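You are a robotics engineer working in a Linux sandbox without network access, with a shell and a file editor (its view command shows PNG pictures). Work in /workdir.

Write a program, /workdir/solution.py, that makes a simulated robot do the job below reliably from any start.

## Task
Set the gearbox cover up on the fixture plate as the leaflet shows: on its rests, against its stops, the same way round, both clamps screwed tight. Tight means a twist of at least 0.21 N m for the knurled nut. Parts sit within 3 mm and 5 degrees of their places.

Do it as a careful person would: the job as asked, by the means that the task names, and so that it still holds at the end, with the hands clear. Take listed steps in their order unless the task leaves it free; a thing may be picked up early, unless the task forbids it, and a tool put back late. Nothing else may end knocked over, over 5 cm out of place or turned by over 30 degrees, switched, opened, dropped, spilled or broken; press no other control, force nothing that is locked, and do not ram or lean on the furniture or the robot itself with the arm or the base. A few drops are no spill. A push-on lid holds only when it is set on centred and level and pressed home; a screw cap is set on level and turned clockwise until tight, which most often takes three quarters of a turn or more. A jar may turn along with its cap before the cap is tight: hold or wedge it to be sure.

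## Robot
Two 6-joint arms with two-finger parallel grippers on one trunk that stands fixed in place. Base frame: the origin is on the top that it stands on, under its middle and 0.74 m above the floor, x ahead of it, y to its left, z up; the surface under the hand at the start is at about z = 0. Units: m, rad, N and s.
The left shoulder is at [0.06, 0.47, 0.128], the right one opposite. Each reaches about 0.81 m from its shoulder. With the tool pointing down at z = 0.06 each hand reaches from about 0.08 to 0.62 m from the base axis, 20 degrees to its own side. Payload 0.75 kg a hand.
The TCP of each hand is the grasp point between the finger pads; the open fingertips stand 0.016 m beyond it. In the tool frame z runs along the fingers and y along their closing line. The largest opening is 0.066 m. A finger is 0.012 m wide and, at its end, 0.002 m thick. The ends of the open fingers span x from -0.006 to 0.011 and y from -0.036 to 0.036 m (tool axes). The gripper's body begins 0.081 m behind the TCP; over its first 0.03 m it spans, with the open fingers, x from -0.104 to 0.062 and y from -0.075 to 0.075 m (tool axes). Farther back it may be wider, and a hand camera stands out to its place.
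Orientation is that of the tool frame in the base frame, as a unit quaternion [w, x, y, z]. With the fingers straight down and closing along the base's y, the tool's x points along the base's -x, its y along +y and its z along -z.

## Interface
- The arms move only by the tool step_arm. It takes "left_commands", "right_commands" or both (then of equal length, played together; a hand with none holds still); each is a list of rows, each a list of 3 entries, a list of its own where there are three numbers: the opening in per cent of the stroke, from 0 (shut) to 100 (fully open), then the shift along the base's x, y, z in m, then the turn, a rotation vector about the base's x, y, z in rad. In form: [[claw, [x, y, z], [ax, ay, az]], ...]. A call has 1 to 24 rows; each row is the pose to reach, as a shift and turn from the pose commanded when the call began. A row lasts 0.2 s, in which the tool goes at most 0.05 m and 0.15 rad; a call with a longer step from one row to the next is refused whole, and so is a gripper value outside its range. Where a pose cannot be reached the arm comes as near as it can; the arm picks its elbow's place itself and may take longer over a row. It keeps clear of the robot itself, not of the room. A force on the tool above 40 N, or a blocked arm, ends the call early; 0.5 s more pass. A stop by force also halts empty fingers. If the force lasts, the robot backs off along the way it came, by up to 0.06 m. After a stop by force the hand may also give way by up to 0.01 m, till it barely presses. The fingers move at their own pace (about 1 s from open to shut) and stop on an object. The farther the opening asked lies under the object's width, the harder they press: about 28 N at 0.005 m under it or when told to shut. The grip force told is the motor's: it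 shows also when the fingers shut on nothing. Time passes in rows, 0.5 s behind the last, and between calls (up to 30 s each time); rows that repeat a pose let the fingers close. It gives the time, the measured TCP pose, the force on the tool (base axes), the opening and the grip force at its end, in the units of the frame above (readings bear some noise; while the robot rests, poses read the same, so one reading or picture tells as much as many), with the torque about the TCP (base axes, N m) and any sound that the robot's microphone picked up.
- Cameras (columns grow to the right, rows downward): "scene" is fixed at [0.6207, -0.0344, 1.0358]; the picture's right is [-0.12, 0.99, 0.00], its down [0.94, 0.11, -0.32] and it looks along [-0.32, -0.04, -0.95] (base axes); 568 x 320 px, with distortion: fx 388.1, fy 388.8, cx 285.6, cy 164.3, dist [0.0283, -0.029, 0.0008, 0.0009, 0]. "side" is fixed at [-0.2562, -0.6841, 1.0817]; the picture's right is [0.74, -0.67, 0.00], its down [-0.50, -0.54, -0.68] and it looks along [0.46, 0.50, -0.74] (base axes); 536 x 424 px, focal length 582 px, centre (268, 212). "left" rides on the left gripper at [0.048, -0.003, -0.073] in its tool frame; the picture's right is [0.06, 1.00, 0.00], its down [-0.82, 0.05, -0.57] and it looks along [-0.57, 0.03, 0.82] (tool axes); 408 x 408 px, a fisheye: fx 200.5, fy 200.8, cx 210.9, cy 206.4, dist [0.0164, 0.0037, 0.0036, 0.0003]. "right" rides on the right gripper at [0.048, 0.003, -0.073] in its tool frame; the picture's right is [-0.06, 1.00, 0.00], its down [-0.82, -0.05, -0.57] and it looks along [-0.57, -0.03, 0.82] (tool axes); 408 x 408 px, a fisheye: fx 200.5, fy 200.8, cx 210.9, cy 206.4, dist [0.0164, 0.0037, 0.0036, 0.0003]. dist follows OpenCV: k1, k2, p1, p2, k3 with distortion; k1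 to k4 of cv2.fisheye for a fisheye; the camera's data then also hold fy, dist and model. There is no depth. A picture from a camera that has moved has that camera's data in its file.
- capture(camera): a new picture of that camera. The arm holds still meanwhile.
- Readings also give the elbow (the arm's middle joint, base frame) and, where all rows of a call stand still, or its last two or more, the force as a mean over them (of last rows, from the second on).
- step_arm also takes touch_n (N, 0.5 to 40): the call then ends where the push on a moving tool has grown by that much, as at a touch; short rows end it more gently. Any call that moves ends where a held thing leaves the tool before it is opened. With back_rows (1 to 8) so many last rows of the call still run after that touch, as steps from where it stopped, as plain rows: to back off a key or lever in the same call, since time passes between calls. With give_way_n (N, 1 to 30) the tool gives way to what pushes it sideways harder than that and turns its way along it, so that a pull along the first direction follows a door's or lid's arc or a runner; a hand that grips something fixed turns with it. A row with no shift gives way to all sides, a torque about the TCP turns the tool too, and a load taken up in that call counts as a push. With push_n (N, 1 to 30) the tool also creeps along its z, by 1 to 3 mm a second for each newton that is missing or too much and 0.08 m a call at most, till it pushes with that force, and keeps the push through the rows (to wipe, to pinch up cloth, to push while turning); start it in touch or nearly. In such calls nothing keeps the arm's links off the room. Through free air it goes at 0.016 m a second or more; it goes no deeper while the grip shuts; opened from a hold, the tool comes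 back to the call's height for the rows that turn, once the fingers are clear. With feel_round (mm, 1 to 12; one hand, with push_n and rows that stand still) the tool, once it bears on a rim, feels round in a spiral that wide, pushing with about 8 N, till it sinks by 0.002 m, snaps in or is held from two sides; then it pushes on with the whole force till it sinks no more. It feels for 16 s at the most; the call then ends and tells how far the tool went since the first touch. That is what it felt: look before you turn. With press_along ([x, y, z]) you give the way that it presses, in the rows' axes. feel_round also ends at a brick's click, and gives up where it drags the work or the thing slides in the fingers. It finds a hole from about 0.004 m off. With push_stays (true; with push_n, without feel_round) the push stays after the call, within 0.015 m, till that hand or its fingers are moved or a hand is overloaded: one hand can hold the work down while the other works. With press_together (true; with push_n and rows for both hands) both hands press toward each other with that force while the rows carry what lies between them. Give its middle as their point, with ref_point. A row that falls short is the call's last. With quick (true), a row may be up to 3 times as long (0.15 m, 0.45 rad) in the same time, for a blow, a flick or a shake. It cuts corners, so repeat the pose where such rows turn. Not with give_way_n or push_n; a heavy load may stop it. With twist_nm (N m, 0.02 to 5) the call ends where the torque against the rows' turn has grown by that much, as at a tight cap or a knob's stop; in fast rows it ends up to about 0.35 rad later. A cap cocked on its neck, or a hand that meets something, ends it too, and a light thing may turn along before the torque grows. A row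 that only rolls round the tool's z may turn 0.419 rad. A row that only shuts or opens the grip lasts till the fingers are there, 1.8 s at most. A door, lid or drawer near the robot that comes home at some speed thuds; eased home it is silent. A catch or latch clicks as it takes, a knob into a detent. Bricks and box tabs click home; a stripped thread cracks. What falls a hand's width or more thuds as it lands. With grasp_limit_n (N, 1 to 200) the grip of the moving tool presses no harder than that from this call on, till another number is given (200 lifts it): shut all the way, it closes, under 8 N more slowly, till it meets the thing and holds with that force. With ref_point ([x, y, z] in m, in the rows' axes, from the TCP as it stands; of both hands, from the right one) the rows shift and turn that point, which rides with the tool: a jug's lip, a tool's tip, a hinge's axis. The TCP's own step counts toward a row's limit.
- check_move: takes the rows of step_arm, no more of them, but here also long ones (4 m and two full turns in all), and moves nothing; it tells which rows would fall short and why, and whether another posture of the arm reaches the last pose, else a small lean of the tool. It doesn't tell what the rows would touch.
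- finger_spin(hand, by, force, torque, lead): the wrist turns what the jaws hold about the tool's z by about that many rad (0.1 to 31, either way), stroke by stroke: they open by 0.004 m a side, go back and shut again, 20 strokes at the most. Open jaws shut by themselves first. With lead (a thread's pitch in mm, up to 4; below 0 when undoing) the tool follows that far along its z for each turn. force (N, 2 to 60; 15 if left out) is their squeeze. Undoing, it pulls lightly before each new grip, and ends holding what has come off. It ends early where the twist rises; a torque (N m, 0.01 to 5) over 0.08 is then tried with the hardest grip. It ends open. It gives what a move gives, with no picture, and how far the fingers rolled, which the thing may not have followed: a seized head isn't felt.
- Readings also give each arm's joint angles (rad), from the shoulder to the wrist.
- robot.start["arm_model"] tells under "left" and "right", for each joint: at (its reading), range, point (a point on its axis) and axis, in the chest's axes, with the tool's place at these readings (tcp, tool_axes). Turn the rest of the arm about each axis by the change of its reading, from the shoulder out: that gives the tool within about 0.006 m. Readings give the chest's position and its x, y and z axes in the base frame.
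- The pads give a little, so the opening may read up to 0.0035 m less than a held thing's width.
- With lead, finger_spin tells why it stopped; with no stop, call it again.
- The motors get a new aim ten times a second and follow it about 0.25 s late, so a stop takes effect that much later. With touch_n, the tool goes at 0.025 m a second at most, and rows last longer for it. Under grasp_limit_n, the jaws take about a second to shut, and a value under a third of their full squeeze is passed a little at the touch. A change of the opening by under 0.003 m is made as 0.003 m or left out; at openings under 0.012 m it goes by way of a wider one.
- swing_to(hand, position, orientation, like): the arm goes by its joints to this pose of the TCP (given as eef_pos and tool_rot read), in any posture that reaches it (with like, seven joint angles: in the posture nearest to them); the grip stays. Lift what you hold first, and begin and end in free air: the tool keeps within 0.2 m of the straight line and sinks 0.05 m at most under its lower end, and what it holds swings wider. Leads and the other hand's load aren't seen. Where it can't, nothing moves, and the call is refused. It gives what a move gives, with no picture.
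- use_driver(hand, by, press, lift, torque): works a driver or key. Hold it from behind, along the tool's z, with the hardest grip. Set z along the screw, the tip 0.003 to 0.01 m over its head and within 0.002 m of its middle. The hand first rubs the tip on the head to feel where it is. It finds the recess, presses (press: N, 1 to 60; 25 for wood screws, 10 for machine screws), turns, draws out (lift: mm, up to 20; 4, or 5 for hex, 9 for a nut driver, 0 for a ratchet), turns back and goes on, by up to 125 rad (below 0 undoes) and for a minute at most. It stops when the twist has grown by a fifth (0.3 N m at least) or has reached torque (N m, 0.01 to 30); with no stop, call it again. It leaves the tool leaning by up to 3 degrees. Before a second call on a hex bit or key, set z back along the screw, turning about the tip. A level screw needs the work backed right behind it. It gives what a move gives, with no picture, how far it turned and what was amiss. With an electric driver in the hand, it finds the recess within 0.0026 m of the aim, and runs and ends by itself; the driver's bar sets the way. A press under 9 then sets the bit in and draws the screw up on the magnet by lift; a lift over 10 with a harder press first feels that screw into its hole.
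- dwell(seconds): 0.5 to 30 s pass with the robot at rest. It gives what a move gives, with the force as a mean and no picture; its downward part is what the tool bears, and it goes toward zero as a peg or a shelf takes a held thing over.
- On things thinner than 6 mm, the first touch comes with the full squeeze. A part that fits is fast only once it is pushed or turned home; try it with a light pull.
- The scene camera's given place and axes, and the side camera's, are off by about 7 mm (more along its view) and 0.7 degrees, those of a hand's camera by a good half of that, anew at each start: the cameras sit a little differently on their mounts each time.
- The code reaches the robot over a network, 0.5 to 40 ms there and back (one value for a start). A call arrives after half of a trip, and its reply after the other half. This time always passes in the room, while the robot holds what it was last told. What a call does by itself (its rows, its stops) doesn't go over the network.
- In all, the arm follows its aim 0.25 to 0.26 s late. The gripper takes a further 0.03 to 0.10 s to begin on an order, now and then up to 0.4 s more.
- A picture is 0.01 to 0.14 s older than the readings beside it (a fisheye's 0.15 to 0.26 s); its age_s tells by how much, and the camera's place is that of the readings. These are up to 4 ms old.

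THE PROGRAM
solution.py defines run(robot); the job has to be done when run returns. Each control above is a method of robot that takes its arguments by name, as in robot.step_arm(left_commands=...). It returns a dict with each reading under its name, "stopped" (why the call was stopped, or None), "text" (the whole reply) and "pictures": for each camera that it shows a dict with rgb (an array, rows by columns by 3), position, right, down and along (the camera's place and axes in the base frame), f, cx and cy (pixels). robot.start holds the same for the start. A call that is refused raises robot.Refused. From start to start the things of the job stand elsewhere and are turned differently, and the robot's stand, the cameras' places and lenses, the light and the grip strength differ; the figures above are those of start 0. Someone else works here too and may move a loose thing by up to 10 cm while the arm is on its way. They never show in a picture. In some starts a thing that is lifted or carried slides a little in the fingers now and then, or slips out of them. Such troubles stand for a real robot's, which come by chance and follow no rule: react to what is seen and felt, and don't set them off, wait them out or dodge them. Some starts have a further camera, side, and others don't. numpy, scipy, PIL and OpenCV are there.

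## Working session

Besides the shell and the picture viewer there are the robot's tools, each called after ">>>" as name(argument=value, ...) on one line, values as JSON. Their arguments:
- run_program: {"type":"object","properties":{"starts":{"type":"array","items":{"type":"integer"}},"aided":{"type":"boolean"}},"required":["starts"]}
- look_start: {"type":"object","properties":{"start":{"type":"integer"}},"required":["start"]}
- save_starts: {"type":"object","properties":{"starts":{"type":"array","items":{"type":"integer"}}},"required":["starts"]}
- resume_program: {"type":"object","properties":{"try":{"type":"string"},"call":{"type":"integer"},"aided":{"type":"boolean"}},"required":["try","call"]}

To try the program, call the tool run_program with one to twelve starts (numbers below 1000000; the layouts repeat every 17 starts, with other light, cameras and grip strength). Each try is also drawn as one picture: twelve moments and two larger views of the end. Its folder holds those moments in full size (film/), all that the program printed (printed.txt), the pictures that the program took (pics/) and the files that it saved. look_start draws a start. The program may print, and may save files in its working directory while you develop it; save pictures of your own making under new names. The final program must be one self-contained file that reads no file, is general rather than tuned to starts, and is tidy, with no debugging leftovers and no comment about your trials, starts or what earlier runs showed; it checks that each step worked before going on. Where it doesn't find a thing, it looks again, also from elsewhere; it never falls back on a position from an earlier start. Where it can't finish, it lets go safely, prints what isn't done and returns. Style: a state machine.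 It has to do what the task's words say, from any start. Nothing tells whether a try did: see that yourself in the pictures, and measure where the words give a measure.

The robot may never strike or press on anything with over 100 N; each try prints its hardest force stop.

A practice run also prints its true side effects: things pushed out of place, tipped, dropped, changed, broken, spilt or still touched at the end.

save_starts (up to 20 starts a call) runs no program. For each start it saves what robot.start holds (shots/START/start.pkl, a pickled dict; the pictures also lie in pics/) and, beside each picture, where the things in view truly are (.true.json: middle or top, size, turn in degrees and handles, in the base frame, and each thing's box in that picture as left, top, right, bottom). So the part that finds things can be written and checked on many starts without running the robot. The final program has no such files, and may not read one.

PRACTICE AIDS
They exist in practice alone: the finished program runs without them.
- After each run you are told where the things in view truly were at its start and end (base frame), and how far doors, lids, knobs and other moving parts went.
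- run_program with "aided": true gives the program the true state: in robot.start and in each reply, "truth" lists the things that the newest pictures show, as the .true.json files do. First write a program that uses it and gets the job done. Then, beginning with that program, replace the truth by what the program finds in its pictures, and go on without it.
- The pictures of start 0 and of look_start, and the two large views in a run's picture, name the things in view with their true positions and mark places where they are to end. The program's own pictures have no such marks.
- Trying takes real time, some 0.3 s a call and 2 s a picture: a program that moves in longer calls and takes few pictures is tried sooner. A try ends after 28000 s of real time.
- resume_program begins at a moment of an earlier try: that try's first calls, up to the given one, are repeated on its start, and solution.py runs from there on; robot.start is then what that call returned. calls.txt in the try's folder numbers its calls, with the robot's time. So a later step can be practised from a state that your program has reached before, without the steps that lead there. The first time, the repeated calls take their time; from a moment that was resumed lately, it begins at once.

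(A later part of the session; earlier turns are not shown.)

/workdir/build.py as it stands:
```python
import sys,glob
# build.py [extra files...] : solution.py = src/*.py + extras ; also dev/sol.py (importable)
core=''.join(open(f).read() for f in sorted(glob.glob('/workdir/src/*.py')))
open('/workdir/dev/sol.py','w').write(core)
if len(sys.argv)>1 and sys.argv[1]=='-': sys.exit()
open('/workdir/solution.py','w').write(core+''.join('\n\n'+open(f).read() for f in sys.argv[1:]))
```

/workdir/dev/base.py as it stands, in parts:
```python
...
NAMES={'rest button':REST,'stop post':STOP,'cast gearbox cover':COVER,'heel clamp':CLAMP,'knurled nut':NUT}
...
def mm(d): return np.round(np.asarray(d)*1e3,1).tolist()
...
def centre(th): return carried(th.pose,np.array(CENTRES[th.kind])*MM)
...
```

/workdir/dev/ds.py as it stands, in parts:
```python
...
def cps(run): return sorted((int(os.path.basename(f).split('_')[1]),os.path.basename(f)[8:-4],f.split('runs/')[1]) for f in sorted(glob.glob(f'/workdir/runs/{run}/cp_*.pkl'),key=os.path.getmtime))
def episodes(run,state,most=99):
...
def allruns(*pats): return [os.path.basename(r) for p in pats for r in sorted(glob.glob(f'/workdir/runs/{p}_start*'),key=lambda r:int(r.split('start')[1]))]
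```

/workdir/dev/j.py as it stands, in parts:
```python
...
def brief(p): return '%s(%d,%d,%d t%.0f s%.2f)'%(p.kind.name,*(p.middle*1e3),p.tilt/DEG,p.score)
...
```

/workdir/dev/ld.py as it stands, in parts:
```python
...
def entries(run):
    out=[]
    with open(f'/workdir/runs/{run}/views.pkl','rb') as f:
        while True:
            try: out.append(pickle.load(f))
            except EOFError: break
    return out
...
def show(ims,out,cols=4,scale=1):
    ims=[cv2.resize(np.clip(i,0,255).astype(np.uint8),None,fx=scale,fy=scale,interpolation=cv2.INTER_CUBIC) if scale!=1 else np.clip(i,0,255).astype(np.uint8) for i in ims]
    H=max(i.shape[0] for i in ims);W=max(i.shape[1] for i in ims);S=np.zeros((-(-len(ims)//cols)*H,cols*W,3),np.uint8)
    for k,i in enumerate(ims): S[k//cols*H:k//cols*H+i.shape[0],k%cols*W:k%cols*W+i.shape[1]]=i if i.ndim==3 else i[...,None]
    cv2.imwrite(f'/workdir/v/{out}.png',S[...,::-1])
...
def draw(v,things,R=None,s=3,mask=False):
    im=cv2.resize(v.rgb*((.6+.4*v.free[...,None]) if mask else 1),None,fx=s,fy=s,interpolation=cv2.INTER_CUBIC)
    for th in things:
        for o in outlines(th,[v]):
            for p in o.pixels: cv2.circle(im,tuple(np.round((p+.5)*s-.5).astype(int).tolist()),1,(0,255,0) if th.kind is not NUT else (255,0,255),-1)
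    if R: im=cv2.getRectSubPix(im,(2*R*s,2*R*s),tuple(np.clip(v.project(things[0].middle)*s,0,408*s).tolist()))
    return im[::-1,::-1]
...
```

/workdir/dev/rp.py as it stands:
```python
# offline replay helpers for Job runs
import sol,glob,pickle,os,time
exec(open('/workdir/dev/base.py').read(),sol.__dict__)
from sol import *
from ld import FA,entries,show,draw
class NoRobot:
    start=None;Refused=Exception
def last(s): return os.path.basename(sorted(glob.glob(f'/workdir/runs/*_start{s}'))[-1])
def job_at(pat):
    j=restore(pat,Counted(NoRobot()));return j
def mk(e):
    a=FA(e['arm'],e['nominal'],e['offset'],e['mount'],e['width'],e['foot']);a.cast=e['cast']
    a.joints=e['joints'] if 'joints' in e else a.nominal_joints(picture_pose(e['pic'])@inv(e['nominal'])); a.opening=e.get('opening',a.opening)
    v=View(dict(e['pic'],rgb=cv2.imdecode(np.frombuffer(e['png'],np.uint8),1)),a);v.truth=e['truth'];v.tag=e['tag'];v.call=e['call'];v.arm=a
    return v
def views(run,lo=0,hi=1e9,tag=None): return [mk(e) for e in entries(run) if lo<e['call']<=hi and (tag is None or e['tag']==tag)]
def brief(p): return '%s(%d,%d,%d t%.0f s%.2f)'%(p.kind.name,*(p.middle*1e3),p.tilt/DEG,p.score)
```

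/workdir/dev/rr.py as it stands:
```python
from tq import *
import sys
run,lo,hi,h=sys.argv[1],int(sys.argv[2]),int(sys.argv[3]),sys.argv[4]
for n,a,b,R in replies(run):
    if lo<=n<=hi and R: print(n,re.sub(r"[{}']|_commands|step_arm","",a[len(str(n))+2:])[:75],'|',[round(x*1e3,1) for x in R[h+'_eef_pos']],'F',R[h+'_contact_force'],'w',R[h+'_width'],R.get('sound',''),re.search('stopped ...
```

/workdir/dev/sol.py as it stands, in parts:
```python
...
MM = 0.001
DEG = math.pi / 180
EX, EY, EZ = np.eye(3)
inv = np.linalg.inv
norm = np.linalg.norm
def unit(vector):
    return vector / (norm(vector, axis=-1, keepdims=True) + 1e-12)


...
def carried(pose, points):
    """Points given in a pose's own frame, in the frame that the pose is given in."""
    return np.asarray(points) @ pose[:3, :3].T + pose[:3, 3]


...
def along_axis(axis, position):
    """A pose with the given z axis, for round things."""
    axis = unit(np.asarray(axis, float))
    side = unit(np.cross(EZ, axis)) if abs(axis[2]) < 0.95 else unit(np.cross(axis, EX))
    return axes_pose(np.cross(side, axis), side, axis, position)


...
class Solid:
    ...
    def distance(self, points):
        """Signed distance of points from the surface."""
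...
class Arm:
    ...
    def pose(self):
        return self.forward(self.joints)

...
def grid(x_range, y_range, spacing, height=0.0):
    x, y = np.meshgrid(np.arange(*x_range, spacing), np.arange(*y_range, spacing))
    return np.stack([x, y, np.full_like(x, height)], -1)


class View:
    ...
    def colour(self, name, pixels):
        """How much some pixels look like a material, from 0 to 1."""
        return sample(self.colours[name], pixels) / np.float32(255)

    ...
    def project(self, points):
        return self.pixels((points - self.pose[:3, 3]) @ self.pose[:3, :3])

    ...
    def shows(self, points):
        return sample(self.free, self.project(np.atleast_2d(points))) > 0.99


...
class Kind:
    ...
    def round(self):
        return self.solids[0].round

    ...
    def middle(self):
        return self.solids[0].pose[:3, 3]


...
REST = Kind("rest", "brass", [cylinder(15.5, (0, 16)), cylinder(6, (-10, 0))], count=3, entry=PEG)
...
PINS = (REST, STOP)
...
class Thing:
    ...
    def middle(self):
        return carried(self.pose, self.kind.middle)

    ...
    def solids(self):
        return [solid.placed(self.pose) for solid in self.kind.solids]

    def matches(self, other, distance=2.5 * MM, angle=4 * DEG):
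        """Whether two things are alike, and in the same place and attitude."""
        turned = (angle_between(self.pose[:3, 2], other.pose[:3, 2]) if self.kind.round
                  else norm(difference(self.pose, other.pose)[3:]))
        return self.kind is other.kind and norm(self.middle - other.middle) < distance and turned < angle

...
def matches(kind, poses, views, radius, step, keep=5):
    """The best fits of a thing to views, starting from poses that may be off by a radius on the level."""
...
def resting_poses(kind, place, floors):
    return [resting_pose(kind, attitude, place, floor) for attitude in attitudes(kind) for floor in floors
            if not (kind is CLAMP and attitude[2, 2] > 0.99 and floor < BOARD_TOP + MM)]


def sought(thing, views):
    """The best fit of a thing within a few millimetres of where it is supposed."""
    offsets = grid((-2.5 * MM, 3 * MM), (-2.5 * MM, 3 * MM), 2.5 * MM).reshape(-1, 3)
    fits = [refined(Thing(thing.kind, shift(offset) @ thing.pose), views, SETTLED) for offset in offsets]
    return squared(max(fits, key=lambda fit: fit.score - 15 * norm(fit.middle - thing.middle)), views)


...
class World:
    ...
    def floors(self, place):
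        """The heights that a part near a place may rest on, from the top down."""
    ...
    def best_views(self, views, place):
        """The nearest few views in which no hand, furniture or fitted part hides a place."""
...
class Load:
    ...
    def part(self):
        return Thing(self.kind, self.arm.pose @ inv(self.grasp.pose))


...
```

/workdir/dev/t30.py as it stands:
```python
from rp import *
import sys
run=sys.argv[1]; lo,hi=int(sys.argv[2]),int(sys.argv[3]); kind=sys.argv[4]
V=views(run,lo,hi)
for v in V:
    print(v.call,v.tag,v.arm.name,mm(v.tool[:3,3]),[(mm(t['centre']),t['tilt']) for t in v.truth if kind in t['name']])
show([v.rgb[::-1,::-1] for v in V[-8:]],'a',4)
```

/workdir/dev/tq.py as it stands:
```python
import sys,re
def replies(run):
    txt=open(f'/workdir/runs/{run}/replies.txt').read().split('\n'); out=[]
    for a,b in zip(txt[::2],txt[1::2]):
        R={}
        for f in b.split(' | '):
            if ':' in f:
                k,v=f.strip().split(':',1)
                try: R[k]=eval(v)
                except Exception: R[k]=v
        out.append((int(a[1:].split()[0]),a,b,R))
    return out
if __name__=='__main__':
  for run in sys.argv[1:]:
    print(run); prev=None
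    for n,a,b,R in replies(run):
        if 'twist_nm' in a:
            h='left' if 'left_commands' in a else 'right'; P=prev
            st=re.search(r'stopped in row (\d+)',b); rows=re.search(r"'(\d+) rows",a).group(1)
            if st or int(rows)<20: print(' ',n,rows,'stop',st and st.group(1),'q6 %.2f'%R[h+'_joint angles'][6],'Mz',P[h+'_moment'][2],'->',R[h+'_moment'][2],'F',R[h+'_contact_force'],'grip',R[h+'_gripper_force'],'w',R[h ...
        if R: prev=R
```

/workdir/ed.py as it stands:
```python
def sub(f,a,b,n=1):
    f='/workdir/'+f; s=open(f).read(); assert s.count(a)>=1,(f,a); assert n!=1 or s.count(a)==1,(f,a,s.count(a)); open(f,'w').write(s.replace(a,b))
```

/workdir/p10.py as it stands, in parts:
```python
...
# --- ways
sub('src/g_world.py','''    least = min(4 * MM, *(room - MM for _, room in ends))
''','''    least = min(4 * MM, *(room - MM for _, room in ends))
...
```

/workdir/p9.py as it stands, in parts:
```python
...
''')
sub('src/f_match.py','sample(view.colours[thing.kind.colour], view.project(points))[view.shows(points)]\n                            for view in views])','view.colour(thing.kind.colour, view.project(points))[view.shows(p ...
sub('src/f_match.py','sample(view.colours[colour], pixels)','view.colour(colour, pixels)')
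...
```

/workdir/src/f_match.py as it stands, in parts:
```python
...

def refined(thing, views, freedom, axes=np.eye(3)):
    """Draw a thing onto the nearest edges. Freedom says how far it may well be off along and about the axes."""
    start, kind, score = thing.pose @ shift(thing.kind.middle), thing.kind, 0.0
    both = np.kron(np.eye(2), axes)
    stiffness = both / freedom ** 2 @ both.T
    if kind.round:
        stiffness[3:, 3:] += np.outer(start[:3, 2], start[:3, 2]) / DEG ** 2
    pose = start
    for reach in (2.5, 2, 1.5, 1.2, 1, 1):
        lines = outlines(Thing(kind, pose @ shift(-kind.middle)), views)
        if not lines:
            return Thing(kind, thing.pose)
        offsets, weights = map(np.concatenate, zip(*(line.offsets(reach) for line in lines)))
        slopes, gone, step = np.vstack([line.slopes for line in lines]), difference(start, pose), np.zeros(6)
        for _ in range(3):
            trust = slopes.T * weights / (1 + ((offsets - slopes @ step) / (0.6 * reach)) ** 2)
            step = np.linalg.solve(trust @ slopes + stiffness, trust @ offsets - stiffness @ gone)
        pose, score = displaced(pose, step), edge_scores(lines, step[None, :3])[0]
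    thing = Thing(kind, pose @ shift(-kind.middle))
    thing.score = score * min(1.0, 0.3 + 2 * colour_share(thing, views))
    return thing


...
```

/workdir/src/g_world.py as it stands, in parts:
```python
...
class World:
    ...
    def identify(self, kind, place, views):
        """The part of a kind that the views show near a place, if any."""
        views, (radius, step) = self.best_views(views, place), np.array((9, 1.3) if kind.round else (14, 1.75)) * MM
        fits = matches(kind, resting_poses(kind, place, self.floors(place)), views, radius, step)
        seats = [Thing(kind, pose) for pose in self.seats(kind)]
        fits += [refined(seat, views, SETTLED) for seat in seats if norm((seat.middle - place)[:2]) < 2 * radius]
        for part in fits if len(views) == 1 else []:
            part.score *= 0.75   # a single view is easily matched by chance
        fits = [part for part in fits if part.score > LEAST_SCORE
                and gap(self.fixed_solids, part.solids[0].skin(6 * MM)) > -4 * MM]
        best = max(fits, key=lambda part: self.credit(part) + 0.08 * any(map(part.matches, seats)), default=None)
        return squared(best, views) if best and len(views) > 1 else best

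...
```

```bash
cd /workdir && sed -n '/^#198 CHOOSE/,/^#380 CHOOSE/p' runs/028_start43/log.txt | grep -v "grip.*66\|SURVEY\|plate" | cut -c1-150; cd dev; cat > t68.py <<'E'
from ds import *
import sys
run=sys.argv[1]; ims=[]
for lo,hi,cp in ((198,207,'cp_0207_CHOOSE'),(343,356,None)):
    V=views(run,lo,hi)
    for v in V[:4]:
        t=min((t for t in v.truth if 'rest' in t['name']),key=lambda t:norm(np.array(t['centre'])-[.47,.015,.02])); print(v.call,v.tag,mm(t['centre']),t['yaw'],t['tilt'])
        ims.append(cv2.resize(cv2.getRectSubPix(v.rgb,(100,100),tuple(np.clip(v.project(np.array(t['centre'])),0,408).tolist())),None,fx=3.6,fy=3.6,interpolation=cv2.INTER_CUBIC)[::-1,::-1])
show(ims,'a',4)
E
python t68.py 028_start43
```

```text
#198 CHOOSE 11s cpu t=484 rest at D5 <- rest(473,16,20 t91 s0.43) R120>L16 site 5.9
#198 INSPECT 7s cpu t=512 rest at D5 <- rest(473,16,20 t91 s0.43) R120>L16 site 5.9 err[-0.7, -0.3, 0.8] t91/90
#207 CHOOSE SETBACK 0s cpu t=512 rest at D5 <- rest(473,16,20 t91 s0.43) R120>L16 site 5.9
#207 RECOVER 0s cpu t=522 
#276 CHOOSE 10s cpu t=658 rest at D5 <- rest(475,17,21 t89 s0.38) R120>L16 site 7.9
#276 INSPECT 17s cpu t=698 rest at D5 <- rest(473,19,21 t71 s0.46) R30>R30 site 5.9 err[1.3, 10.9, 0.1] t71/90
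    #285+1 grip right 30 -> 29.7 
    #286+5 settle [0.6, 0.0, 2.5, 0.2, -0.2, -0.0]
    #291+2 settle [-0.2, -0.1, 0.2, 0.1, 0.4, -0.0]
    #293+1 grip right 0 -> 18.9 
    #294+1 grip right 29 -> 29.0 
#283 PICK SETBACK 0s cpu t=729 
#295 RECOVER 0s cpu t=735 
#343 CHOOSE 12s cpu t=827 rest at D5 <- rest(475,19,20 t88 s0.43) R105>L16 site 4.9
#343 INSPECT 17s cpu t=865 rest at D5 <- rest(478,29,20 t68 s0.50) R30>R30 site 5.2 err[7.2, 18.5, -1.1] t68/90
    #351+1 grip right 30 -> 30.1 
    #352+2 settle [-0.2, 0.6, 1.0, 0.2, -0.2, -0.1]
    #354+3 settle [0.6, 0.0, -0.5, 0.1, 0.0, -0.1]
    #357+1 grip right 0 -> 14.7 
    #359 in hand [1.0, -0.0, 12.9] change [0.0, 0.0, 0.0, 0.0, 0.0, 0.0] err[8.2, 16.2, -1.3] t68/90
#349 PICK 0s cpu t=894 
#360 CARRY 11s cpu t=894 rest at D5 <- rest(478,29,20 t68 s0.50) R30>R30 site 3.8
    #361+1 settle [-0.7, 0.6, 0.2, -0.2, -0.0, 0.2]
    #363 in hand [1.0, -0.0, 12.9] change [0.0, 0.0, 0.0, 0.0, 0.0, 0.0] err[3.4, -3.5, -17.2] t0/158
    #363+6 settle [0.0, -0.4, 0.9, 0.1, -0.4, 0.1]
    #369+1 lower aim -3 at [0.4, 0.9, -1.2, -0.0, 0.0, -0.4] F [2.1, 1.0, 3.0]
    #370+1 lower aim -5 at [-0.7, -0.4, -2.8, 0.0, 0.1, -0.3] F [-3.2, -4.7, 6.2]
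    #372+1 grip right 30 -> 29.7 
#360 PUT 0s cpu t=924 
    #376 sought 0.84 [2.2, -1.7, -0.2] tilt 0.1 
    #380 sought 0.84 [2.3, -1.0, 0.1] tilt 0.1 
#374 CHECK 0s cpu t=932 
#380 CHOOSE 1s cpu t=932 stop at D2 <- stop(321,224,38 t0 s0.85) L0>L0 site 0.0
203 INSPECT [475.0, 10.0, 20.0] -166.0 90
205 INSPECT [475.0, 10.0, 20.0] -166.0 90
207 INSPECT [475.0, 10.0, 20.0] -166.0 90
345 INSPECT [473.0, 13.0, 20.0] 162.0 90
347 INSPECT [473.0, 13.0, 20.0] 162.0 90
349 INSPECT [473.0, 13.0, 20.0] 162.0 90
351 PICK [473.0, 13.0, 20.0] 162.0 90
```

View /workdir/v/a.png

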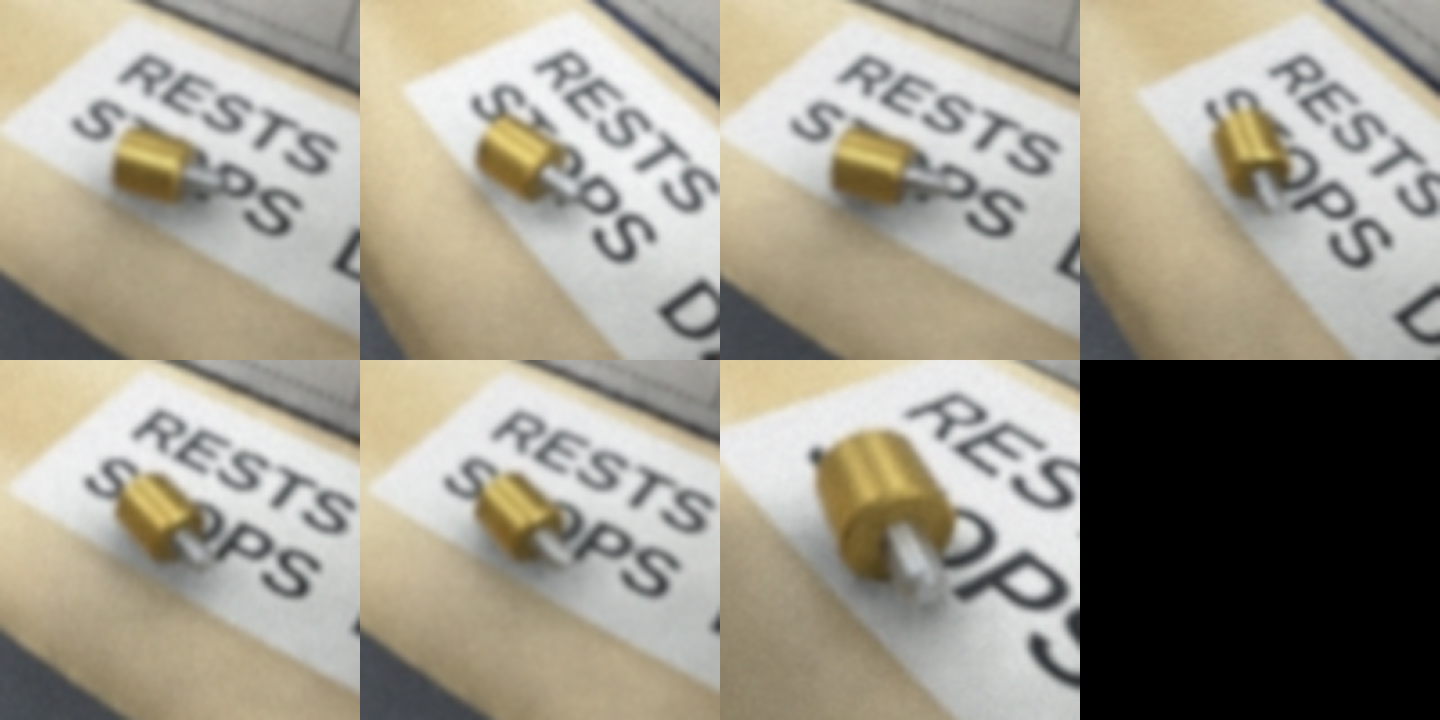

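```bash
cd /workdir && sed -n '/^#563 RECOVER/,/^#585 RECOVER/p' runs/028_start43/log.txt | grep -v "grip.*66" | cut -c1-150; echo; sed -n '/^#610 INSPECT/,/^#803 RECOVER/p' runs/028_start29/log.txt | grep -v "settle\|grip" | cut -c1-130 | head -50; cd dev; python rr.py 028_start37 376 381 left | cut -c1-160; python t30.py 028_start29 636 1023 nut | cut -c1-140 | awk '{k=$0; sub(/^[^[]*\[[^]]*\]/,"",k); if(k!=p && k!=" []") print; p=k}' | head
```

```text
#563 RECOVER 0s cpu t=1269 
#566 CARRY 12s cpu t=1269 cover <- cover(473,100,21 t0 s0.82) L16>L16 stage[472.3, 102.0, 21.0] 3.6
    #567+1 settle [-0.5, -0.1, -0.0, 0.2, -0.0, -0.1]
    #569 in hand [3.8, -0.1, 9.9] change [-0.0, 0.0, -0.1, 0.0, -0.0, 0.0] err[1.0, -0.7, 1.1] t0/0
    #569+6 settle [0.0, 0.3, -0.2, 0.3, 0.1, -0.1]
    #575+1 lower aim -5 at [2.1, -0.4, 0.5, -0.3, -0.7, 0.1] F [2.7, -3.3, 12.2]
#566 PUT 0s cpu t=1299 
    #581 sought 0.82 [2.5, -0.7, 0.1] tilt 0.2 yaw 0.2
    #585 plate [1.2, -1.1, 0.0]
    #585 sought 0.80 [2.4, -0.9, 0.1] tilt 0.3 yaw 0.3
#579 CHECK SETBACK 1s cpu t=1308 
    #589 plate [-1.0, 0.7, -0.0]
#585 RECOVER 0s cpu t=1320 

#610 INSPECT 4s cpu t=1295 nut at B7 <- nut(314,-310,21 t0 s0.76) R0>R0 site 0.0 err[-0.7, 0.1, -1.2] t0/0
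    #623 in hand [-3.9, -0.2, 11.7] change [-4.3, -0.2, 0.0, -0.0, 0.0, 0.0] err[-0.2, -0.1, -1.2] t0/0
#616 PICK 0s cpu t=1311 
#624 CARRY 0s cpu t=1311 nut at B7 <- nut(314,-310,21 t0 s0.76) R0>R0 site 0.0
    #627 in hand [-3.9, -0.2, 11.6] change [-0.0, -0.0, -0.2, 0.0, -0.0, -0.0] err[0.4, -0.1, 0.1] t0/0
    #627 plate [-0.3, -0.2, 0.1]
    #633+1 lower aim 6 at [-0.1, 0.1, 7.0, -0.3, 0.0, -0.0] F [2.6, 3.0, 14.4]
    #634+1 lower aim 2 at [0.1, 0.1, 6.7, -0.3, -0.1, -0.0] F [2.2, 1.2, 15.7]
    #636 in hand [-4.0, -0.2, 11.3] change [-0.0, -0.0, -0.2, -0.0, -0.0, 0.0] err[-0.3, 0.0, -0.5] t0/0
#624 PUT 1s cpu t=1329 
    #641 plate [-0.2, -0.2, -0.0]
    #641 sought 0.80 [0.0, -0.0, 0.1] tilt 0.1 
#639 CHECK 0s cpu t=1330 
#641 CHOOSE 0s cpu t=1330 nut at B7 <- nut(300,-144,93 t0 s0.80) R0>R0 site 0.0
    #644 plate [0.4, 0.3, -0.0]
    #648+1 roll 2.70  w26.9 [300.9, -143.1, 100.3]
    #654+1 roll 2.69  w26.6 [300.4, -144.0, 99.3]
    #661+1 roll 2.70  w25.0 [300.6, -143.5, 100.2]
    #671+1 roll 2.69  w25.0 [300.4, -144.1, 99.1]
    #678+1 roll 2.69  w25.2 [300.3, -143.8, 100.1]
    #684+1 roll 2.69  w25.2 [300.4, -143.7, 100.3]
    #691+1 roll 2.69  w25.2 [300.6, -142.9, 99.8]
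    #697+1 roll -1.53 stopped in row 7 (right hand): the torque grew by the amount w25.2 [300.8, -144.6, 100.2]
#641 TIGHTEN SETBACK 1s cpu t=1550 
    #807 plate [0.1, -0.3, 0.2]
#803 RECOVER 0s cpu t=1556 
377  left: 8 rows claw 0 to [-0.8, -1.9, 49.0, -0.9, -0.9, -0.1] | [420.4, 139.2, 57.9] F [0.2, 0.1, -9.5] w 0.0545  
378  left: 24 rows claw 0 to [-94.6, -174.2, 53.1, -2.5, 8.3, -137.0] | [330.1, -34.5, 131.3] F [-8.4, 17.6, -6.9] w 0.0545  
379  left: 8 rows claw 0 to [-41.6, -60.8, -10.7, -5.5, -7.7, -44.6] | [288.3, -95.9, 119.5] F [-8.4, 18.9, -6.9] w 0.0545  
380  left: 2 rows claw 0 to [1.8, 2.5, 22.1, -2.0, -0.6, -0.0] | [288.3, -96.3, 115.8] F [4.9, -11.2, -4.2] w 0.0545  
381  left: 3 rows claw 0 to [-0.1, -0.2, 1.6, -0.3, 0.1, 0.0] | [287.8, -96.9, 116.7] F [8.5, -18.7, -1.7] w 0.0545  
641 CHECK right [295.2, -147.0, 137.6] [([304.0, -140.0, 91.0], 0), ([305.0, -40.0, 83.0], 0)]
807 RECOVER right [380.4, -103.4, 152.2] [([304.0, -140.0, 83.0], 0), ([304.0, -40.0, 83.0], 0)]
```

```bash
cd /workdir && sed -n '/^#641 CHOOSE/,/^#803 RECOVER/p' runs/028_start29/log.txt | tail -32 | cut -c1-110; sed -n '/^#533 CHOOSE/,/^#533 TIGHTEN/p' runs/028_start29/log.txt | tail -14 | cut -c1-110; cd dev; python - <<'E'
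from tq import *
for n,a,b,R in replies('028_start29'):
    if 697<=n<=803 and R and (n<735 or n>795): print(n,a[len(str(n))+2:][:8],'q6 %.2f'%R['right_joint angles'][6],'Mz',R['right_moment'][2],'w',R['right_width'],'z %.1f'%(R['right_eef_pos'][2]*1e3),'g',R['right_gripper_force'],R.get('sound',''))
E
```

```text
    #725+1 grip right 39 -> 38.9 
    #728+2 settle [0.7, 0.0, -0.1, 0.0, 0.1, -0.2]
    #730+1 grip right 0 -> 26.9 
    #735 draw_up 0.22 q6 -2.39 w25.7 grip 27
    #735+1 grip right 39 -> 38.6 
    #738+2 settle [-0.3, -0.6, -0.5, -0.1, 0.0, -0.1]
    #740+1 grip right 0 -> 26.9 
    #744 draw_up 0.17 q6 -2.47 w26.2 grip 27
    #744+1 grip right 39 -> 39.1 
    #747+5 settle [0.3, 0.9, -0.2, -0.2, -0.1, -0.2]
    #752+1 grip right 0 -> 26.9 
    #757 draw_up 0.23 q6 -2.38 w25.9 grip 27
    #757+1 grip right 39 -> 38.9 
    #760+2 settle [-0.7, 0.2, 0.4, -0.1, 0.0, -0.1]
    #762+1 grip right 0 -> 26.9 
    #766 draw_up 0.20 q6 -2.47 w26.4 grip 27
    #766+1 grip right 39 -> 39.6 
    #769+3 settle [0.4, 0.5, 0.6, 0.1, 0.1, -0.2]
    #772+1 grip right 0 -> 26.9 
    #777 draw_up 0.24 q6 -2.39 w26.4 grip 27
    #777+1 grip right 39 -> 39.4 
    #780+3 settle [0.6, 0.5, -0.3, 0.1, -0.2, -0.2]
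    #783+1 grip right 0 -> 26.6 
    #788 draw_up 0.28 q6 -2.40 w26.6 grip 27
    #788+1 grip right 39 -> 38.6 
    #791+3 settle [0.4, 0.2, 1.0, 0.3, -0.2, -0.1]
    #794+1 grip right 0 -> 26.4 
    #800 draw_up 0.31 q6 -2.31 w25.4 grip 27
    #800+1 grip right 39 -> 39.4 
#641 TIGHTEN SETBACK 1s cpu t=1550 
    #807 plate [0.1, -0.3, 0.2]
#803 RECOVER 0s cpu t=1556 
    #583+1 roll 2.64 stopped in row 24 (right hand): the torque grew by the amoun w25.2 [301.6, -43.6, 100.3]
    #585+1 grip right 39 -> 38.9 
    #588+1 settle [0.1, -0.6, -0.3, -0.0, -0.1, 0.1]
    #589+1 grip right 0 -> 26.2 
    #596 draw_up 0.30 q6 -2.23 w26.4 grip 26
    #596+1 grip right 39 -> 39.4 
    #599+1 settle [0.4, 0.2, 0.8, -0.1, -0.0, -0.0]
    #600+1 grip right 0 -> 25.4 
    #604 draw_up 0.40 q6 -2.50 w25.2 grip 26
    #604+1 grip right 39 -> 39.1 
    #610 plate [-0.1, -0.1, -0.2]
    #610 in place True 0.72 [-0.1, -0.0, 0.8] tilt 0.7 
    #610 in place True 0.49 [-0.0, 0.1, 0.2] tilt 0.1 yaw 0.2
#533 TIGHTEN 1s cpu t=1281 
697 step_arm q6 -2.70 Mz 0.0 w 0.0254 z 100.5 g 26.2 
698 step_arm q6 -1.53 Mz -0.27 w 0.0252 z 100.5 g 27.0 
699 swing_to q6 -1.54 Mz 0.03 w 0.025 z 100.5 g 27.1 
700 step_arm q6 -1.53 Mz -0.05 w 0.0389 z 101.6 g 0.1 
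701 step_arm q6 -1.54 Mz -0.01 w 0.0389 z 107.5 g 0.0 
702 step_arm q6 -2.69 Mz 0.01 w 0.0389 z 109.6 g 0.0 
703 step_arm q6 -2.70 Mz 0.01 w 0.0389 z 101.0 g 0.0 
704 step_arm q6 -2.70 Mz -0.01 w 0.0389 z 99.7 g 0.1 
705 step_arm q6 -2.70 Mz 0.01 w 0.0269 z 99.7 g 26.9 
706 step_arm q6 -2.64 Mz 0.16 w 0.0269 z 99.7 g 26.9 
707 step_arm q6 -2.56 Mz 0.12 w 0.0266 z 99.8 g 27.4 
708 step_arm q6 -2.47 Mz 0.07 w 0.0259 z 99.8 g 26.9 
709 step_arm q6 -2.39 Mz -0.01 w 0.0252 z 99.9 g 26.8 
710 step_arm q6 -2.38 Mz 0.0 w 0.0391 z 100.6 g 0.0 
711 step_arm q6 -2.38 Mz -0.02 w 0.0391 z 107.9 g 0.0 
712 step_arm q6 -2.69 Mz 0.01 w 0.0391 z 109.4 g 0.2 
713 step_arm q6 -2.71 Mz 0.01 w 0.0391 z 99.7 g 0.0 
714 step_arm q6 -2.71 Mz -0.03 w 0.0269 z 99.4 g 27.1 
715 step_arm q6 -2.64 Mz 0.2 w 0.0269 z 99.5 g 27.6 
716 step_arm q6 -2.55 Mz 0.1 w 0.0266 z 99.5 g 27.1 
717 step_arm q6 -2.47 Mz -0.01 w 0.0259 z 99.6 g 27.0 
718 step_arm q6 -2.47 Mz 0.0 w 0.0389 z 99.8 g 0.0 
719 step_arm q6 -2.47 Mz -0.03 w 0.0389 z 107.2 g 0.1 
720 step_arm q6 -2.69 Mz 0.0 w 0.0389 z 108.5 g 0.1 
721 step_arm q6 -2.70 Mz -0.03 w 0.0389 z 100.5 g 0.0 
722 step_arm q6 -2.70 Mz 0.0 w 0.0269 z 100.5 g 27.3 
723 step_arm q6 -2.64 Mz 0.21 w 0.0269 z 100.5 g 26.4 
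724 step_arm q6 -2.55 Mz 0.14 w 0.0266 z 100.5 g 27.1 
725 step_arm q6 -2.47 Mz 0.02 w 0.0259 z 100.6 g 27.2 
726 step_arm q6 -2.47 Mz 0.01 w 0.0389 z 100.8 g 0.1 
727 step_arm q6 -2.47 Mz -0.05 w 0.0389 z 107.8 g 0.1 
728 step_arm q6 -2.69 Mz 0.01 w 0.0389 z 108.5 g 0.0 
729 step_arm q6 -2.70 Mz -0.05 w 0.0389 z 98.0 g 0.1 
730 step_arm q6 -2.70 Mz 0.0 w 0.0389 z 99.9 g 0.0 
731 step_arm q6 -2.70 Mz -0.01 w 0.0269 z 100.1 g 27.1 
732 step_arm q6 -2.64 Mz 0.24 w 0.0269 z 100.2 g 26.5 
733 step_arm q6 -2.56 Mz 0.2 w 0.0269 z 100.2 g 27.4 
734 step_arm q6 -2.47 Mz 0.09 w 0.0264 z 100.3 g 27.2 
796 step_arm q6 -2.65 Mz 0.34 w 0.0266 z 99.0 g 26.9 
797 step_arm q6 -2.56 Mz 0.28 w 0.0266 z 99.1 g 26.8 
798 step_arm q6 -2.49 Mz 0.34 w 0.0269 z 98.7 g 27.1 
799 step_arm q6 -2.40 Mz 0.23 w 0.0264 z 99.2 g 26.6 
800 step_arm q6 -2.31 Mz 0.05 w 0.0254 z 99.1 g 27.0 
801 step_arm q6 -2.32 Mz -0.03 w 0.0394 z 99.3 g 0.1 
802 step_arm q6 -2.32 Mz 0.01 w 0.0394 z 105.0 g 0.1 
803 step_arm q6 -2.69 Mz -0.02 w 0.0394 z 105.6 g 0.0 
```

```bash
cd /workdir && python build.py - && grep -ho "draw_up.*" runs/02[678]_*/log.txt | awk '{print $NF}' | sort -n | uniq -c | tr '\n' ' '; echo; for d in runs/02[678]_*; do echo -n "$(grep -c draw_up $d/log.txt) "; done; echo; cd dev && cat > t69.py <<'E'
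from ds import *
import sys
def ends(p,V):
    H=2*p.kind.solids[0].half[2]; out=[]
    for z,s in ((H,1),(0,-1)):
        pt=carried(p.pose,EZ*(z+s*1.5*MM)); vals=[]
        for v in V:
            c=s*p.pose[:3,2]@unit(v.pose[:3,3]-pt)
            if c>.35 and v.shows(pt).all(): vals.append(float(v.colour(p.kind.colour,v.project(pt[None]))[0]))
        out.append(vals)
    return out
rows=[]
for run in allruns('026','027','028'):
    E=entries(run)
    for c,name,f in cps(run):
        if name not in('PICK','CHECK','CARRY'): continue
        j=job_at(f); p=j.part
        if p is None or p.kind not in PINS or not hasattr(j,'frame'): continue
        if name=='PICK': es=[e for e in E if c-9<e['call']<=c and e['tag']=='INSPECT'][-3:]
        elif name=='CHECK': es=[e for e in E if c<e['call']<=c+3][:1]
        else: es=[e for e in E if c-4<e['call']<=c and e['tag'] in('PICK',)][-1:]
        if not es: continue
        V=[mk(e) for e in es]
        if name=='CHECK': p=sought(p,V)
        if name=='CARRY': p=Thing(p.kind,V[0].tool@inv(j.load.grasp.pose))
        T=[t for t in V[-1].truth if NAMES.get(t['name']) is p.kind]
        err=min([norm(carried(j.frame,t['centre'])-centre(p)) for t in T],default=-.001)
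        a,b=ends(p,V)
        rows.append((run[2:],c,name,p.kind.name,round(p.tilt/DEG),round(err*1e3),np.round(a,2).tolist(),np.round(b,2).tolist()))
pickle.dump(rows,open('ends.pkl','wb'))
for k in('rest','stop'):
  for name in('PICK','CARRY','CHECK'):
    R=[r for r in rows if r[3]==k and r[2]==name and r[5]<5]
    A=[np.mean(r[6]) for r in R if r[6]]; B=[np.mean(r[7]) for r in R if r[7]]
    print(k,name,len(R),'bare',len(A),np.sort(A)[:8],'peg',len(B),np.sort(B)[::-1][:8])
print([r for r in rows if r[5]>=5])
E
python t69.py
```

```text
      4 22       3 24       7 25      11 26      10 27       9 28       6 29       4 30       2 31       4 32      27 33       2 34 
2 2 2 0 1 2 3 2 5 2 4 1 0 4 2 4 2 0 6 2 4 4 0 2 4 6 2 13 3 2 0 3 
rest PICK 95 bare 81 [0.   0.   0.   0.   0.   0.   0.67 0.67] peg 8 [0.26 0.24 0.18 0.11 0.1  0.1  0.   0.  ]
rest CARRY 121 bare 97 [0.   0.   0.   0.57 0.59 0.7  0.75 0.78] peg 8 [0.23 0.02 0.   0.   0.   0.   0.   0.  ]
rest CHECK 118 bare 118 [0.   0.61 0.63 0.63 0.7  0.72 0.75 0.78] peg 0 []
stop PICK 92 bare 64 [0.99 1.   1.   1.   1.   1.   1.   1.  ] peg 4 [0. 0. 0. 0.]
stop CARRY 97 bare 69 [0.   0.   0.   0.04 0.09 0.16 0.18 0.19] peg 10 [0.15 0.   0.   0.   0.   0.   0.   0.  ]
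stop CHECK 94 bare 94 [0.78 0.82 0.84 0.87 0.89 0.92 0.95 0.96] peg 0 []
[('6_start5', 198, 'CARRY', 'rest', 0, 6, [1.0], []), ('6_start5', 233, 'CARRY', 'stop', 0, 5, [1.0], []), ('6_start5', 257, 'PICK', 'stop', 0, 5, [1.0, 1.0, 1.0], []), ('6_start5', 268, 'CARRY', 'stop', 0, 5, [1.0], []), ('6_start6', 278, 'PICK', 'stop', 90, 12, [], []), ('6_start10', 81, 'PICK', 'rest', 0, 60, [1.0, 1.0, 0.0], []), ('8_start43', 283, 'PICK', 'rest', 71, 11, [1.0, 1.0, 1.0], []), ('8_start43', 349, 'PICK', 'rest', 68, 20, [1.0, 1.0, 1.0], []), ('8_start43', 360, 'CARRY', 'rest', 68, 18, [1.0], []), ('8_start43', 374, 'CHECK', 'rest', 0, 10, [0.0], [])]
```

```bash
cd /workdir/dev && cat > t70.py <<'E'
from ds import *
rows=pickle.load(open('ends.pkl','rb'))
for r in rows:
    if r[6] and np.mean(r[6])<.3 and r[3]=='rest': print(r)
ims=[]
for c in (283,349):
    j=job_at(f'028_start43/cp_{c:04d}_PICK.pkl'); V=[v for v in views('028_start43',c-9,c+3) if v.tag in('INSPECT','PICK')][-4:]
    ims+=[draw(v,[j.part],30,6) for v in V]
    w=j.world; w.loose.remove(j.part); V=V[:3]
    print([mm(v.pose[:3,3]) for v in V], len(w.best_views(V,j.part.middle)))
    fits=matches(REST,resting_poses(REST,j.part.middle,w.floors(j.part.middle)),V,9*MM,1.3*MM,keep=12)
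    for f in fits: print('  ',brief(f),f.pose[:3,2])
show(ims,'a',4)
E
python t70.py
```

```text
('6_start0', 183, 'PICK', 'rest', 88, 1, [0.0], [])
('6_start26', 169, 'PICK', 'rest', 93, 3, [0.0, 0.0, 0.0], [])
('6_start26', 178, 'CARRY', 'rest', 93, 3, [0.0], [])
('7_start37', 177, 'CHECK', 'rest', 0, 1, [0.0], [])
('7_start37', 187, 'PICK', 'rest', 87, 0, [0.0], [])
('7_start42', 172, 'CARRY', 'rest', 0, 0, [0.0], [])
('8_start17', 202, 'PICK', 'rest', 90, 3, [0.0], [])
('8_start37', 185, 'PICK', 'rest', 87, 1, [0.0], [])
('8_start43', 182, 'PICK', 'rest', 92, 2, [0.0, 0.0], [])
('8_start43', 193, 'CARRY', 'rest', 92, 2, [0.0], [])
('8_start43', 374, 'CHECK', 'rest', 0, 10, [0.0], [])
[[417.7, -76.4, 148.6], [388.6, -50.6, 145.8], [389.4, -50.8, 149.0]] 3
   rest(473,19,21 t71 s0.45) [-0.65 -0.69  0.32]
   rest(474,17,21 t73 s0.38) [-0.32  0.9   0.29]
   rest(474,18,21 t106 s0.38) [ 0.41 -0.87 -0.27]
   rest(477,19,22 t71 s0.42) [-0.86 -0.39  0.33]
   rest(476,20,19 t90 s0.35) [-0.92 -0.39  0.  ]
   rest(475,16,20 t90 s0.33) [-0.03  1.   -0.  ]
   rest(475,17,19 t92 s0.32) [-0.4   0.91 -0.03]
   rest(475,17,19 t91 s0.33) [ 0.3  -0.96 -0.01]
   rest(474,13,21 t77 s0.30) [ 0.   -0.97  0.23]
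   rest(476,26,21 t73 s0.35) [-0.41 -0.87  0.29]
   rest(472,17,19 t90 s0.27) [ 0.69 -0.73 -0.01]
   rest(474,19,20 t91 s0.29) [-0.72 -0.7  -0.02]
[[416.3, -74.9, 150.3], [390.2, -47.1, 148.3], [389.6, -48.0, 148.7]] 3
   rest(478,29,20 t68 s0.50) [-0.44 -0.81  0.38]
   rest(475,20,19 t91 s0.49) [-0.35 -0.94 -0.02]
   rest(475,20,19 t90 s0.42) [0.35 0.94 0.  ]
   rest(479,30,21 t108 s0.40) [ 0.39  0.87 -0.31]
   rest(476,22,21 t72 s0.37) [ 0.87 -0.38  0.32]
   rest(480,27,21 t70 s0.38) [-0.66 -0.67  0.34]
   rest(477,21,19 t91 s0.29) [-0.01  1.   -0.01]
   rest(476,20,19 t91 s0.27) [-0.01 -1.   -0.02]
   rest(476,27,21 t67 s0.36) [-0.12 -0.91  0.39]
   rest(475,21,21 t78 s0.36) [0.28 0.94 0.21]
   rest(480,27,19 t90 s0.31) [-0.7   0.71 -0.01]
   rest(476,24,21 t110 s0.23) [-0.87  0.34 -0.35]
```

View /workdir/v/a.png

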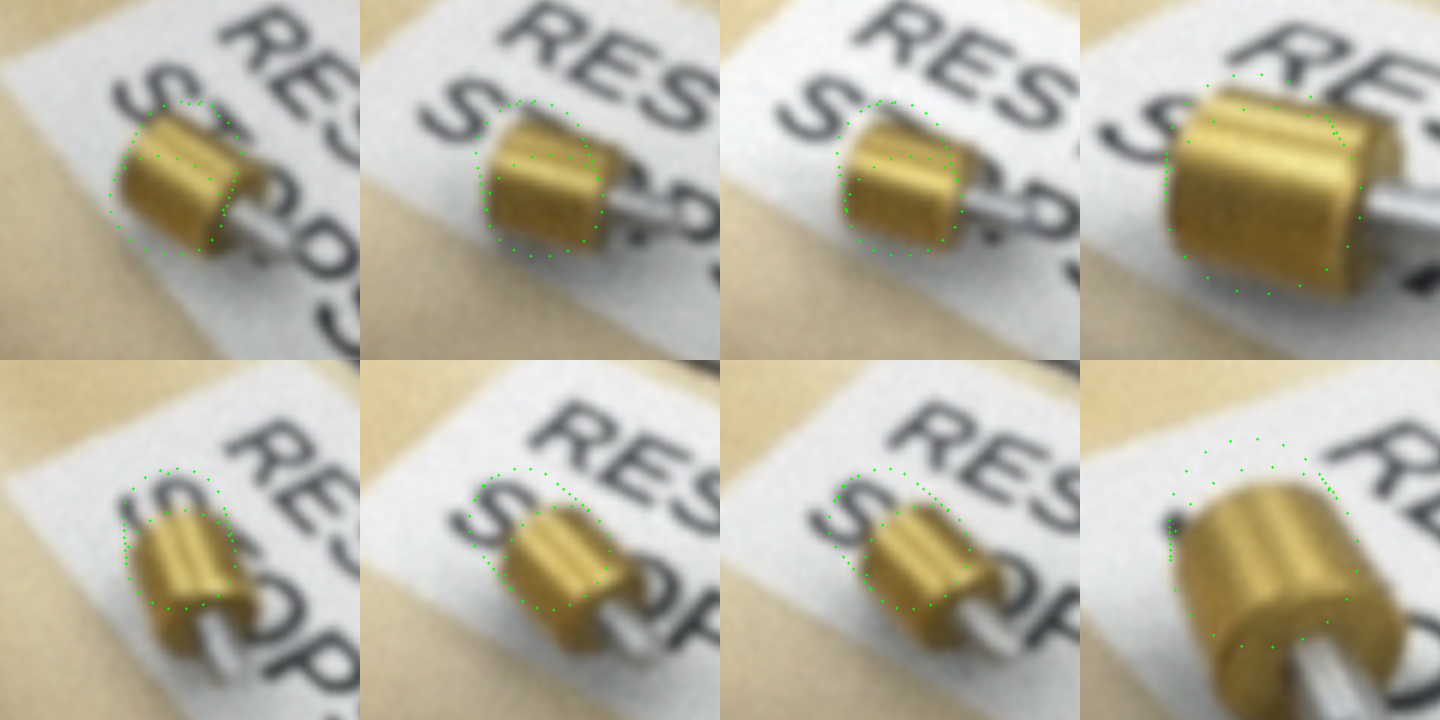

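```bash
cd /workdir && cat > p11.py <<'E'
from ed import sub
sub('src/f_match.py','''def refined(thing, views''','''def silhouette_fit(thing, views):
    """How much more of its kind's colour there is inside the main body's silhouette than just outside it."""
    body, insides, outsides = thing.solids[0], [], []
    reach = norm(body.half[1:]) + 4 * MM
    disc, depths = grid((-reach, reach), (-reach, reach), 1.5 * MM).reshape(-1, 3), np.arange(-reach, reach, MM)
    for view in views:
        points = carried(along_axis(view.pose[:3, 3] - thing.middle, thing.middle), disc)
        off = body.distance(points + depths[:, None, None] * unit(view.pose[:3, 3] - points)).min(0)
        colour, shown = view.colour(thing.kind.colour, view.project(points)), view.shows(points)
        insides += list(colour[shown & (off < -MM)])
        outsides += list(colour[shown & (off > MM) & (off < 4 * MM)])
    return np.mean(insides) - np.mean(outsides) if insides and outsides else 0.0


def bare_top(pin, views):
    """Whether some view shows a pin's head where its peg would be if it stood upside down."""
    top = carried(pin.pose, 2 * pin.kind.middle[None] + 1.5 * MM * EZ)
    return any(view.shows(top)[0] and view.colour(pin.kind.colour, view.project(top))[0] > 0.4 for view in views)


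def refined(thing, views''')
sub('src/g_world.py','''        for part in fits if len(views) == 1 else []:
            part.score *= 0.75   # a single view is easily matched by chance
''','''        for part in fits:
            if kind in PINS:
                part.score += 0.5 * (silhouette_fit(part, views) - 0.7)
            if len(views) == 1:
                part.score *= 0.75   # a single view is easily matched by chance
''')
E
python p11.py && python build.py - && cd dev && cat > t71.py <<'E'
from ds import *
import sys
real=sol.silhouette_fit; out=[]
for run in allruns(*sys.argv[1:]):
    for c,j,es,truth in episodes(run,'INSPECT'):
        p=j.part
        if p.kind not in PINS: continue
        V=[mk(e) for e in es]; w=j.world
        if p in w.loose: w.loose.remove(p)
        T=[(q,t) for k,q,t in truth if k is p.kind and norm(q-centre(p))<.025]
        S={}
        def spy(part,views): S[part]=(part.score,real(part,views)); return S[part][1]
        sol.silhouette_fit=spy
        w.identify(p.kind,p.middle,V)
        out.append((run[2:],c,p.kind.name,[(s,a,min([norm(q-centre(f))*1e3 for q,t in T],default=99),f.tilt/DEG) for f,(s,a) in S.items()]))
pickle.dump(out,open('sil.pkl','wb'))
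E
time python t71.py 026 027 028 && python - <<'E'
import pickle,numpy as np
np.set_printoptions(precision=2,suppress=True,linewidth=170)
out=pickle.load(open('sil.pkl','rb')); print(len(out))
for k in('rest','stop'):
    g=[max([f for f in F if f[2]<3.5],key=lambda f:f[0]) for r,c,n,F in out if n==k and any(f[2]<3.5 for f in F)]
    print(k,len(g),'agree',np.percentile([f[1] for f in g],(0,2,10,50,90)),'score',np.percentile([f[0] for f in g],(0,2,10,50,90)))
for r,c,n,F in out:
    if not F: continue
    a=max(F,key=lambda f:f[0]); b=max(F,key=lambda f:f[0]+.5*f[1])
    if a[2]>3.5 or b[2]>3.5 or b[0]+.5*(b[1]-.7)<.5: print(r,c,n,np.array(a),np.array(b))
E
```

```text
210
rest 98 agree [0.33 0.38 0.65 0.91 0.98] score [0.33 0.41 0.53 0.79 0.84]
stop 92 agree [0.92 0.94 0.95 0.98 0.99] score [0.65 0.68 0.71 0.89 0.93]
6_start0 175 rest [ 0.52  0.65  1.49 88.  ] [ 0.52  0.65  1.49 88.  ]
6_start0 290 stop [ 0.22  0.02 11.11 75.9 ] [ 0.16  0.16 10.14 73.03]
6_start5 110 rest [0.76 0.97 3.57 0.  ] [0.76 0.97 3.57 0.  ]
6_start5 179 rest [0.74 0.94 3.61 0.  ] [0.74 0.94 3.61 0.  ]
6_start5 218 stop [0.92 0.98 4.37 0.  ] [0.92 0.98 4.37 0.  ]
6_start5 250 stop [0.92 0.96 4.7  0.  ] [0.92 0.96 4.7  0.  ]
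6_start10 83 rest [ 0.01 -0.   99.   71.81] [ 0.01 -0.   99.   71.81]
6_start12 191 rest [  0.65   0.33   2.23 180.  ] [  0.65   0.33   2.23 180.  ]
6_start16 211 rest [ 0.24  0.29 99.   88.92] [ 0.24  0.29 99.   88.92]
6_start16 280 rest [ 0.27  0.19 99.   90.06] [ 0.23  0.34 99.   89.6 ]
6_start16 341 rest [ 0.27  0.26 99.   85.76] [ 0.27  0.26 99.   85.76]
6_start24 168 rest [ 0.02 -0.02 99.   71.77] [  0.02  -0.02  99.   108.4 ]
6_start31 117 rest [ 0.02  0.02 99.    0.  ] [ 0.02  0.02 99.    0.  ]
7_start16 125 rest [ 0.09 -0.   99.    0.  ] [ 0.09 -0.   99.    0.  ]
7_start46 164 rest [  0.05  -0.    99.   108.02] [  0.05  -0.    99.   108.02]
7_start50 96 rest [ 0.04 -0.01 99.   89.89] [ 0.02  0.05 99.   72.06]
7_start50 234 rest [ 0.28  0.36 99.   72.44] [ 0.28  0.36 99.   72.44]
7_start50 317 rest [  0.25   0.45  99.   112.49] [ 0.25  0.46 99.   88.54]
7_start50 399 rest [  0.26   0.36  99.   113.25] [ 0.25  0.39 99.   72.2 ]
7_start50 484 rest [ 0.28  0.33 99.   69.74] [ 0.28  0.33 99.   69.74]
7_start50 564 rest [ 0.23  0.37 99.   90.46] [ 0.22  0.45 99.   72.11]
7_start50 645 rest [ 0.26  0.46 99.   76.01] [ 0.26  0.46 99.   76.01]
7_start50 727 rest [ 0.3   0.35 99.   73.35] [ 0.3   0.35 99.   73.35]
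8_start43 198 rest [ 0.44  0.78 11.38 73.66] [  0.37   0.94  11.55 105.23]
8_start43 276 rest [ 0.42  0.69 11.4  70.6 ] [ 0.41  0.92  1.66 71.36]
8_start43 343 rest [ 0.5   0.42 19.91 67.78] [ 0.49  0.82 11.39 91.31]
real	1m25.274s
user	1m24.117s
sys	0m0.565s
```

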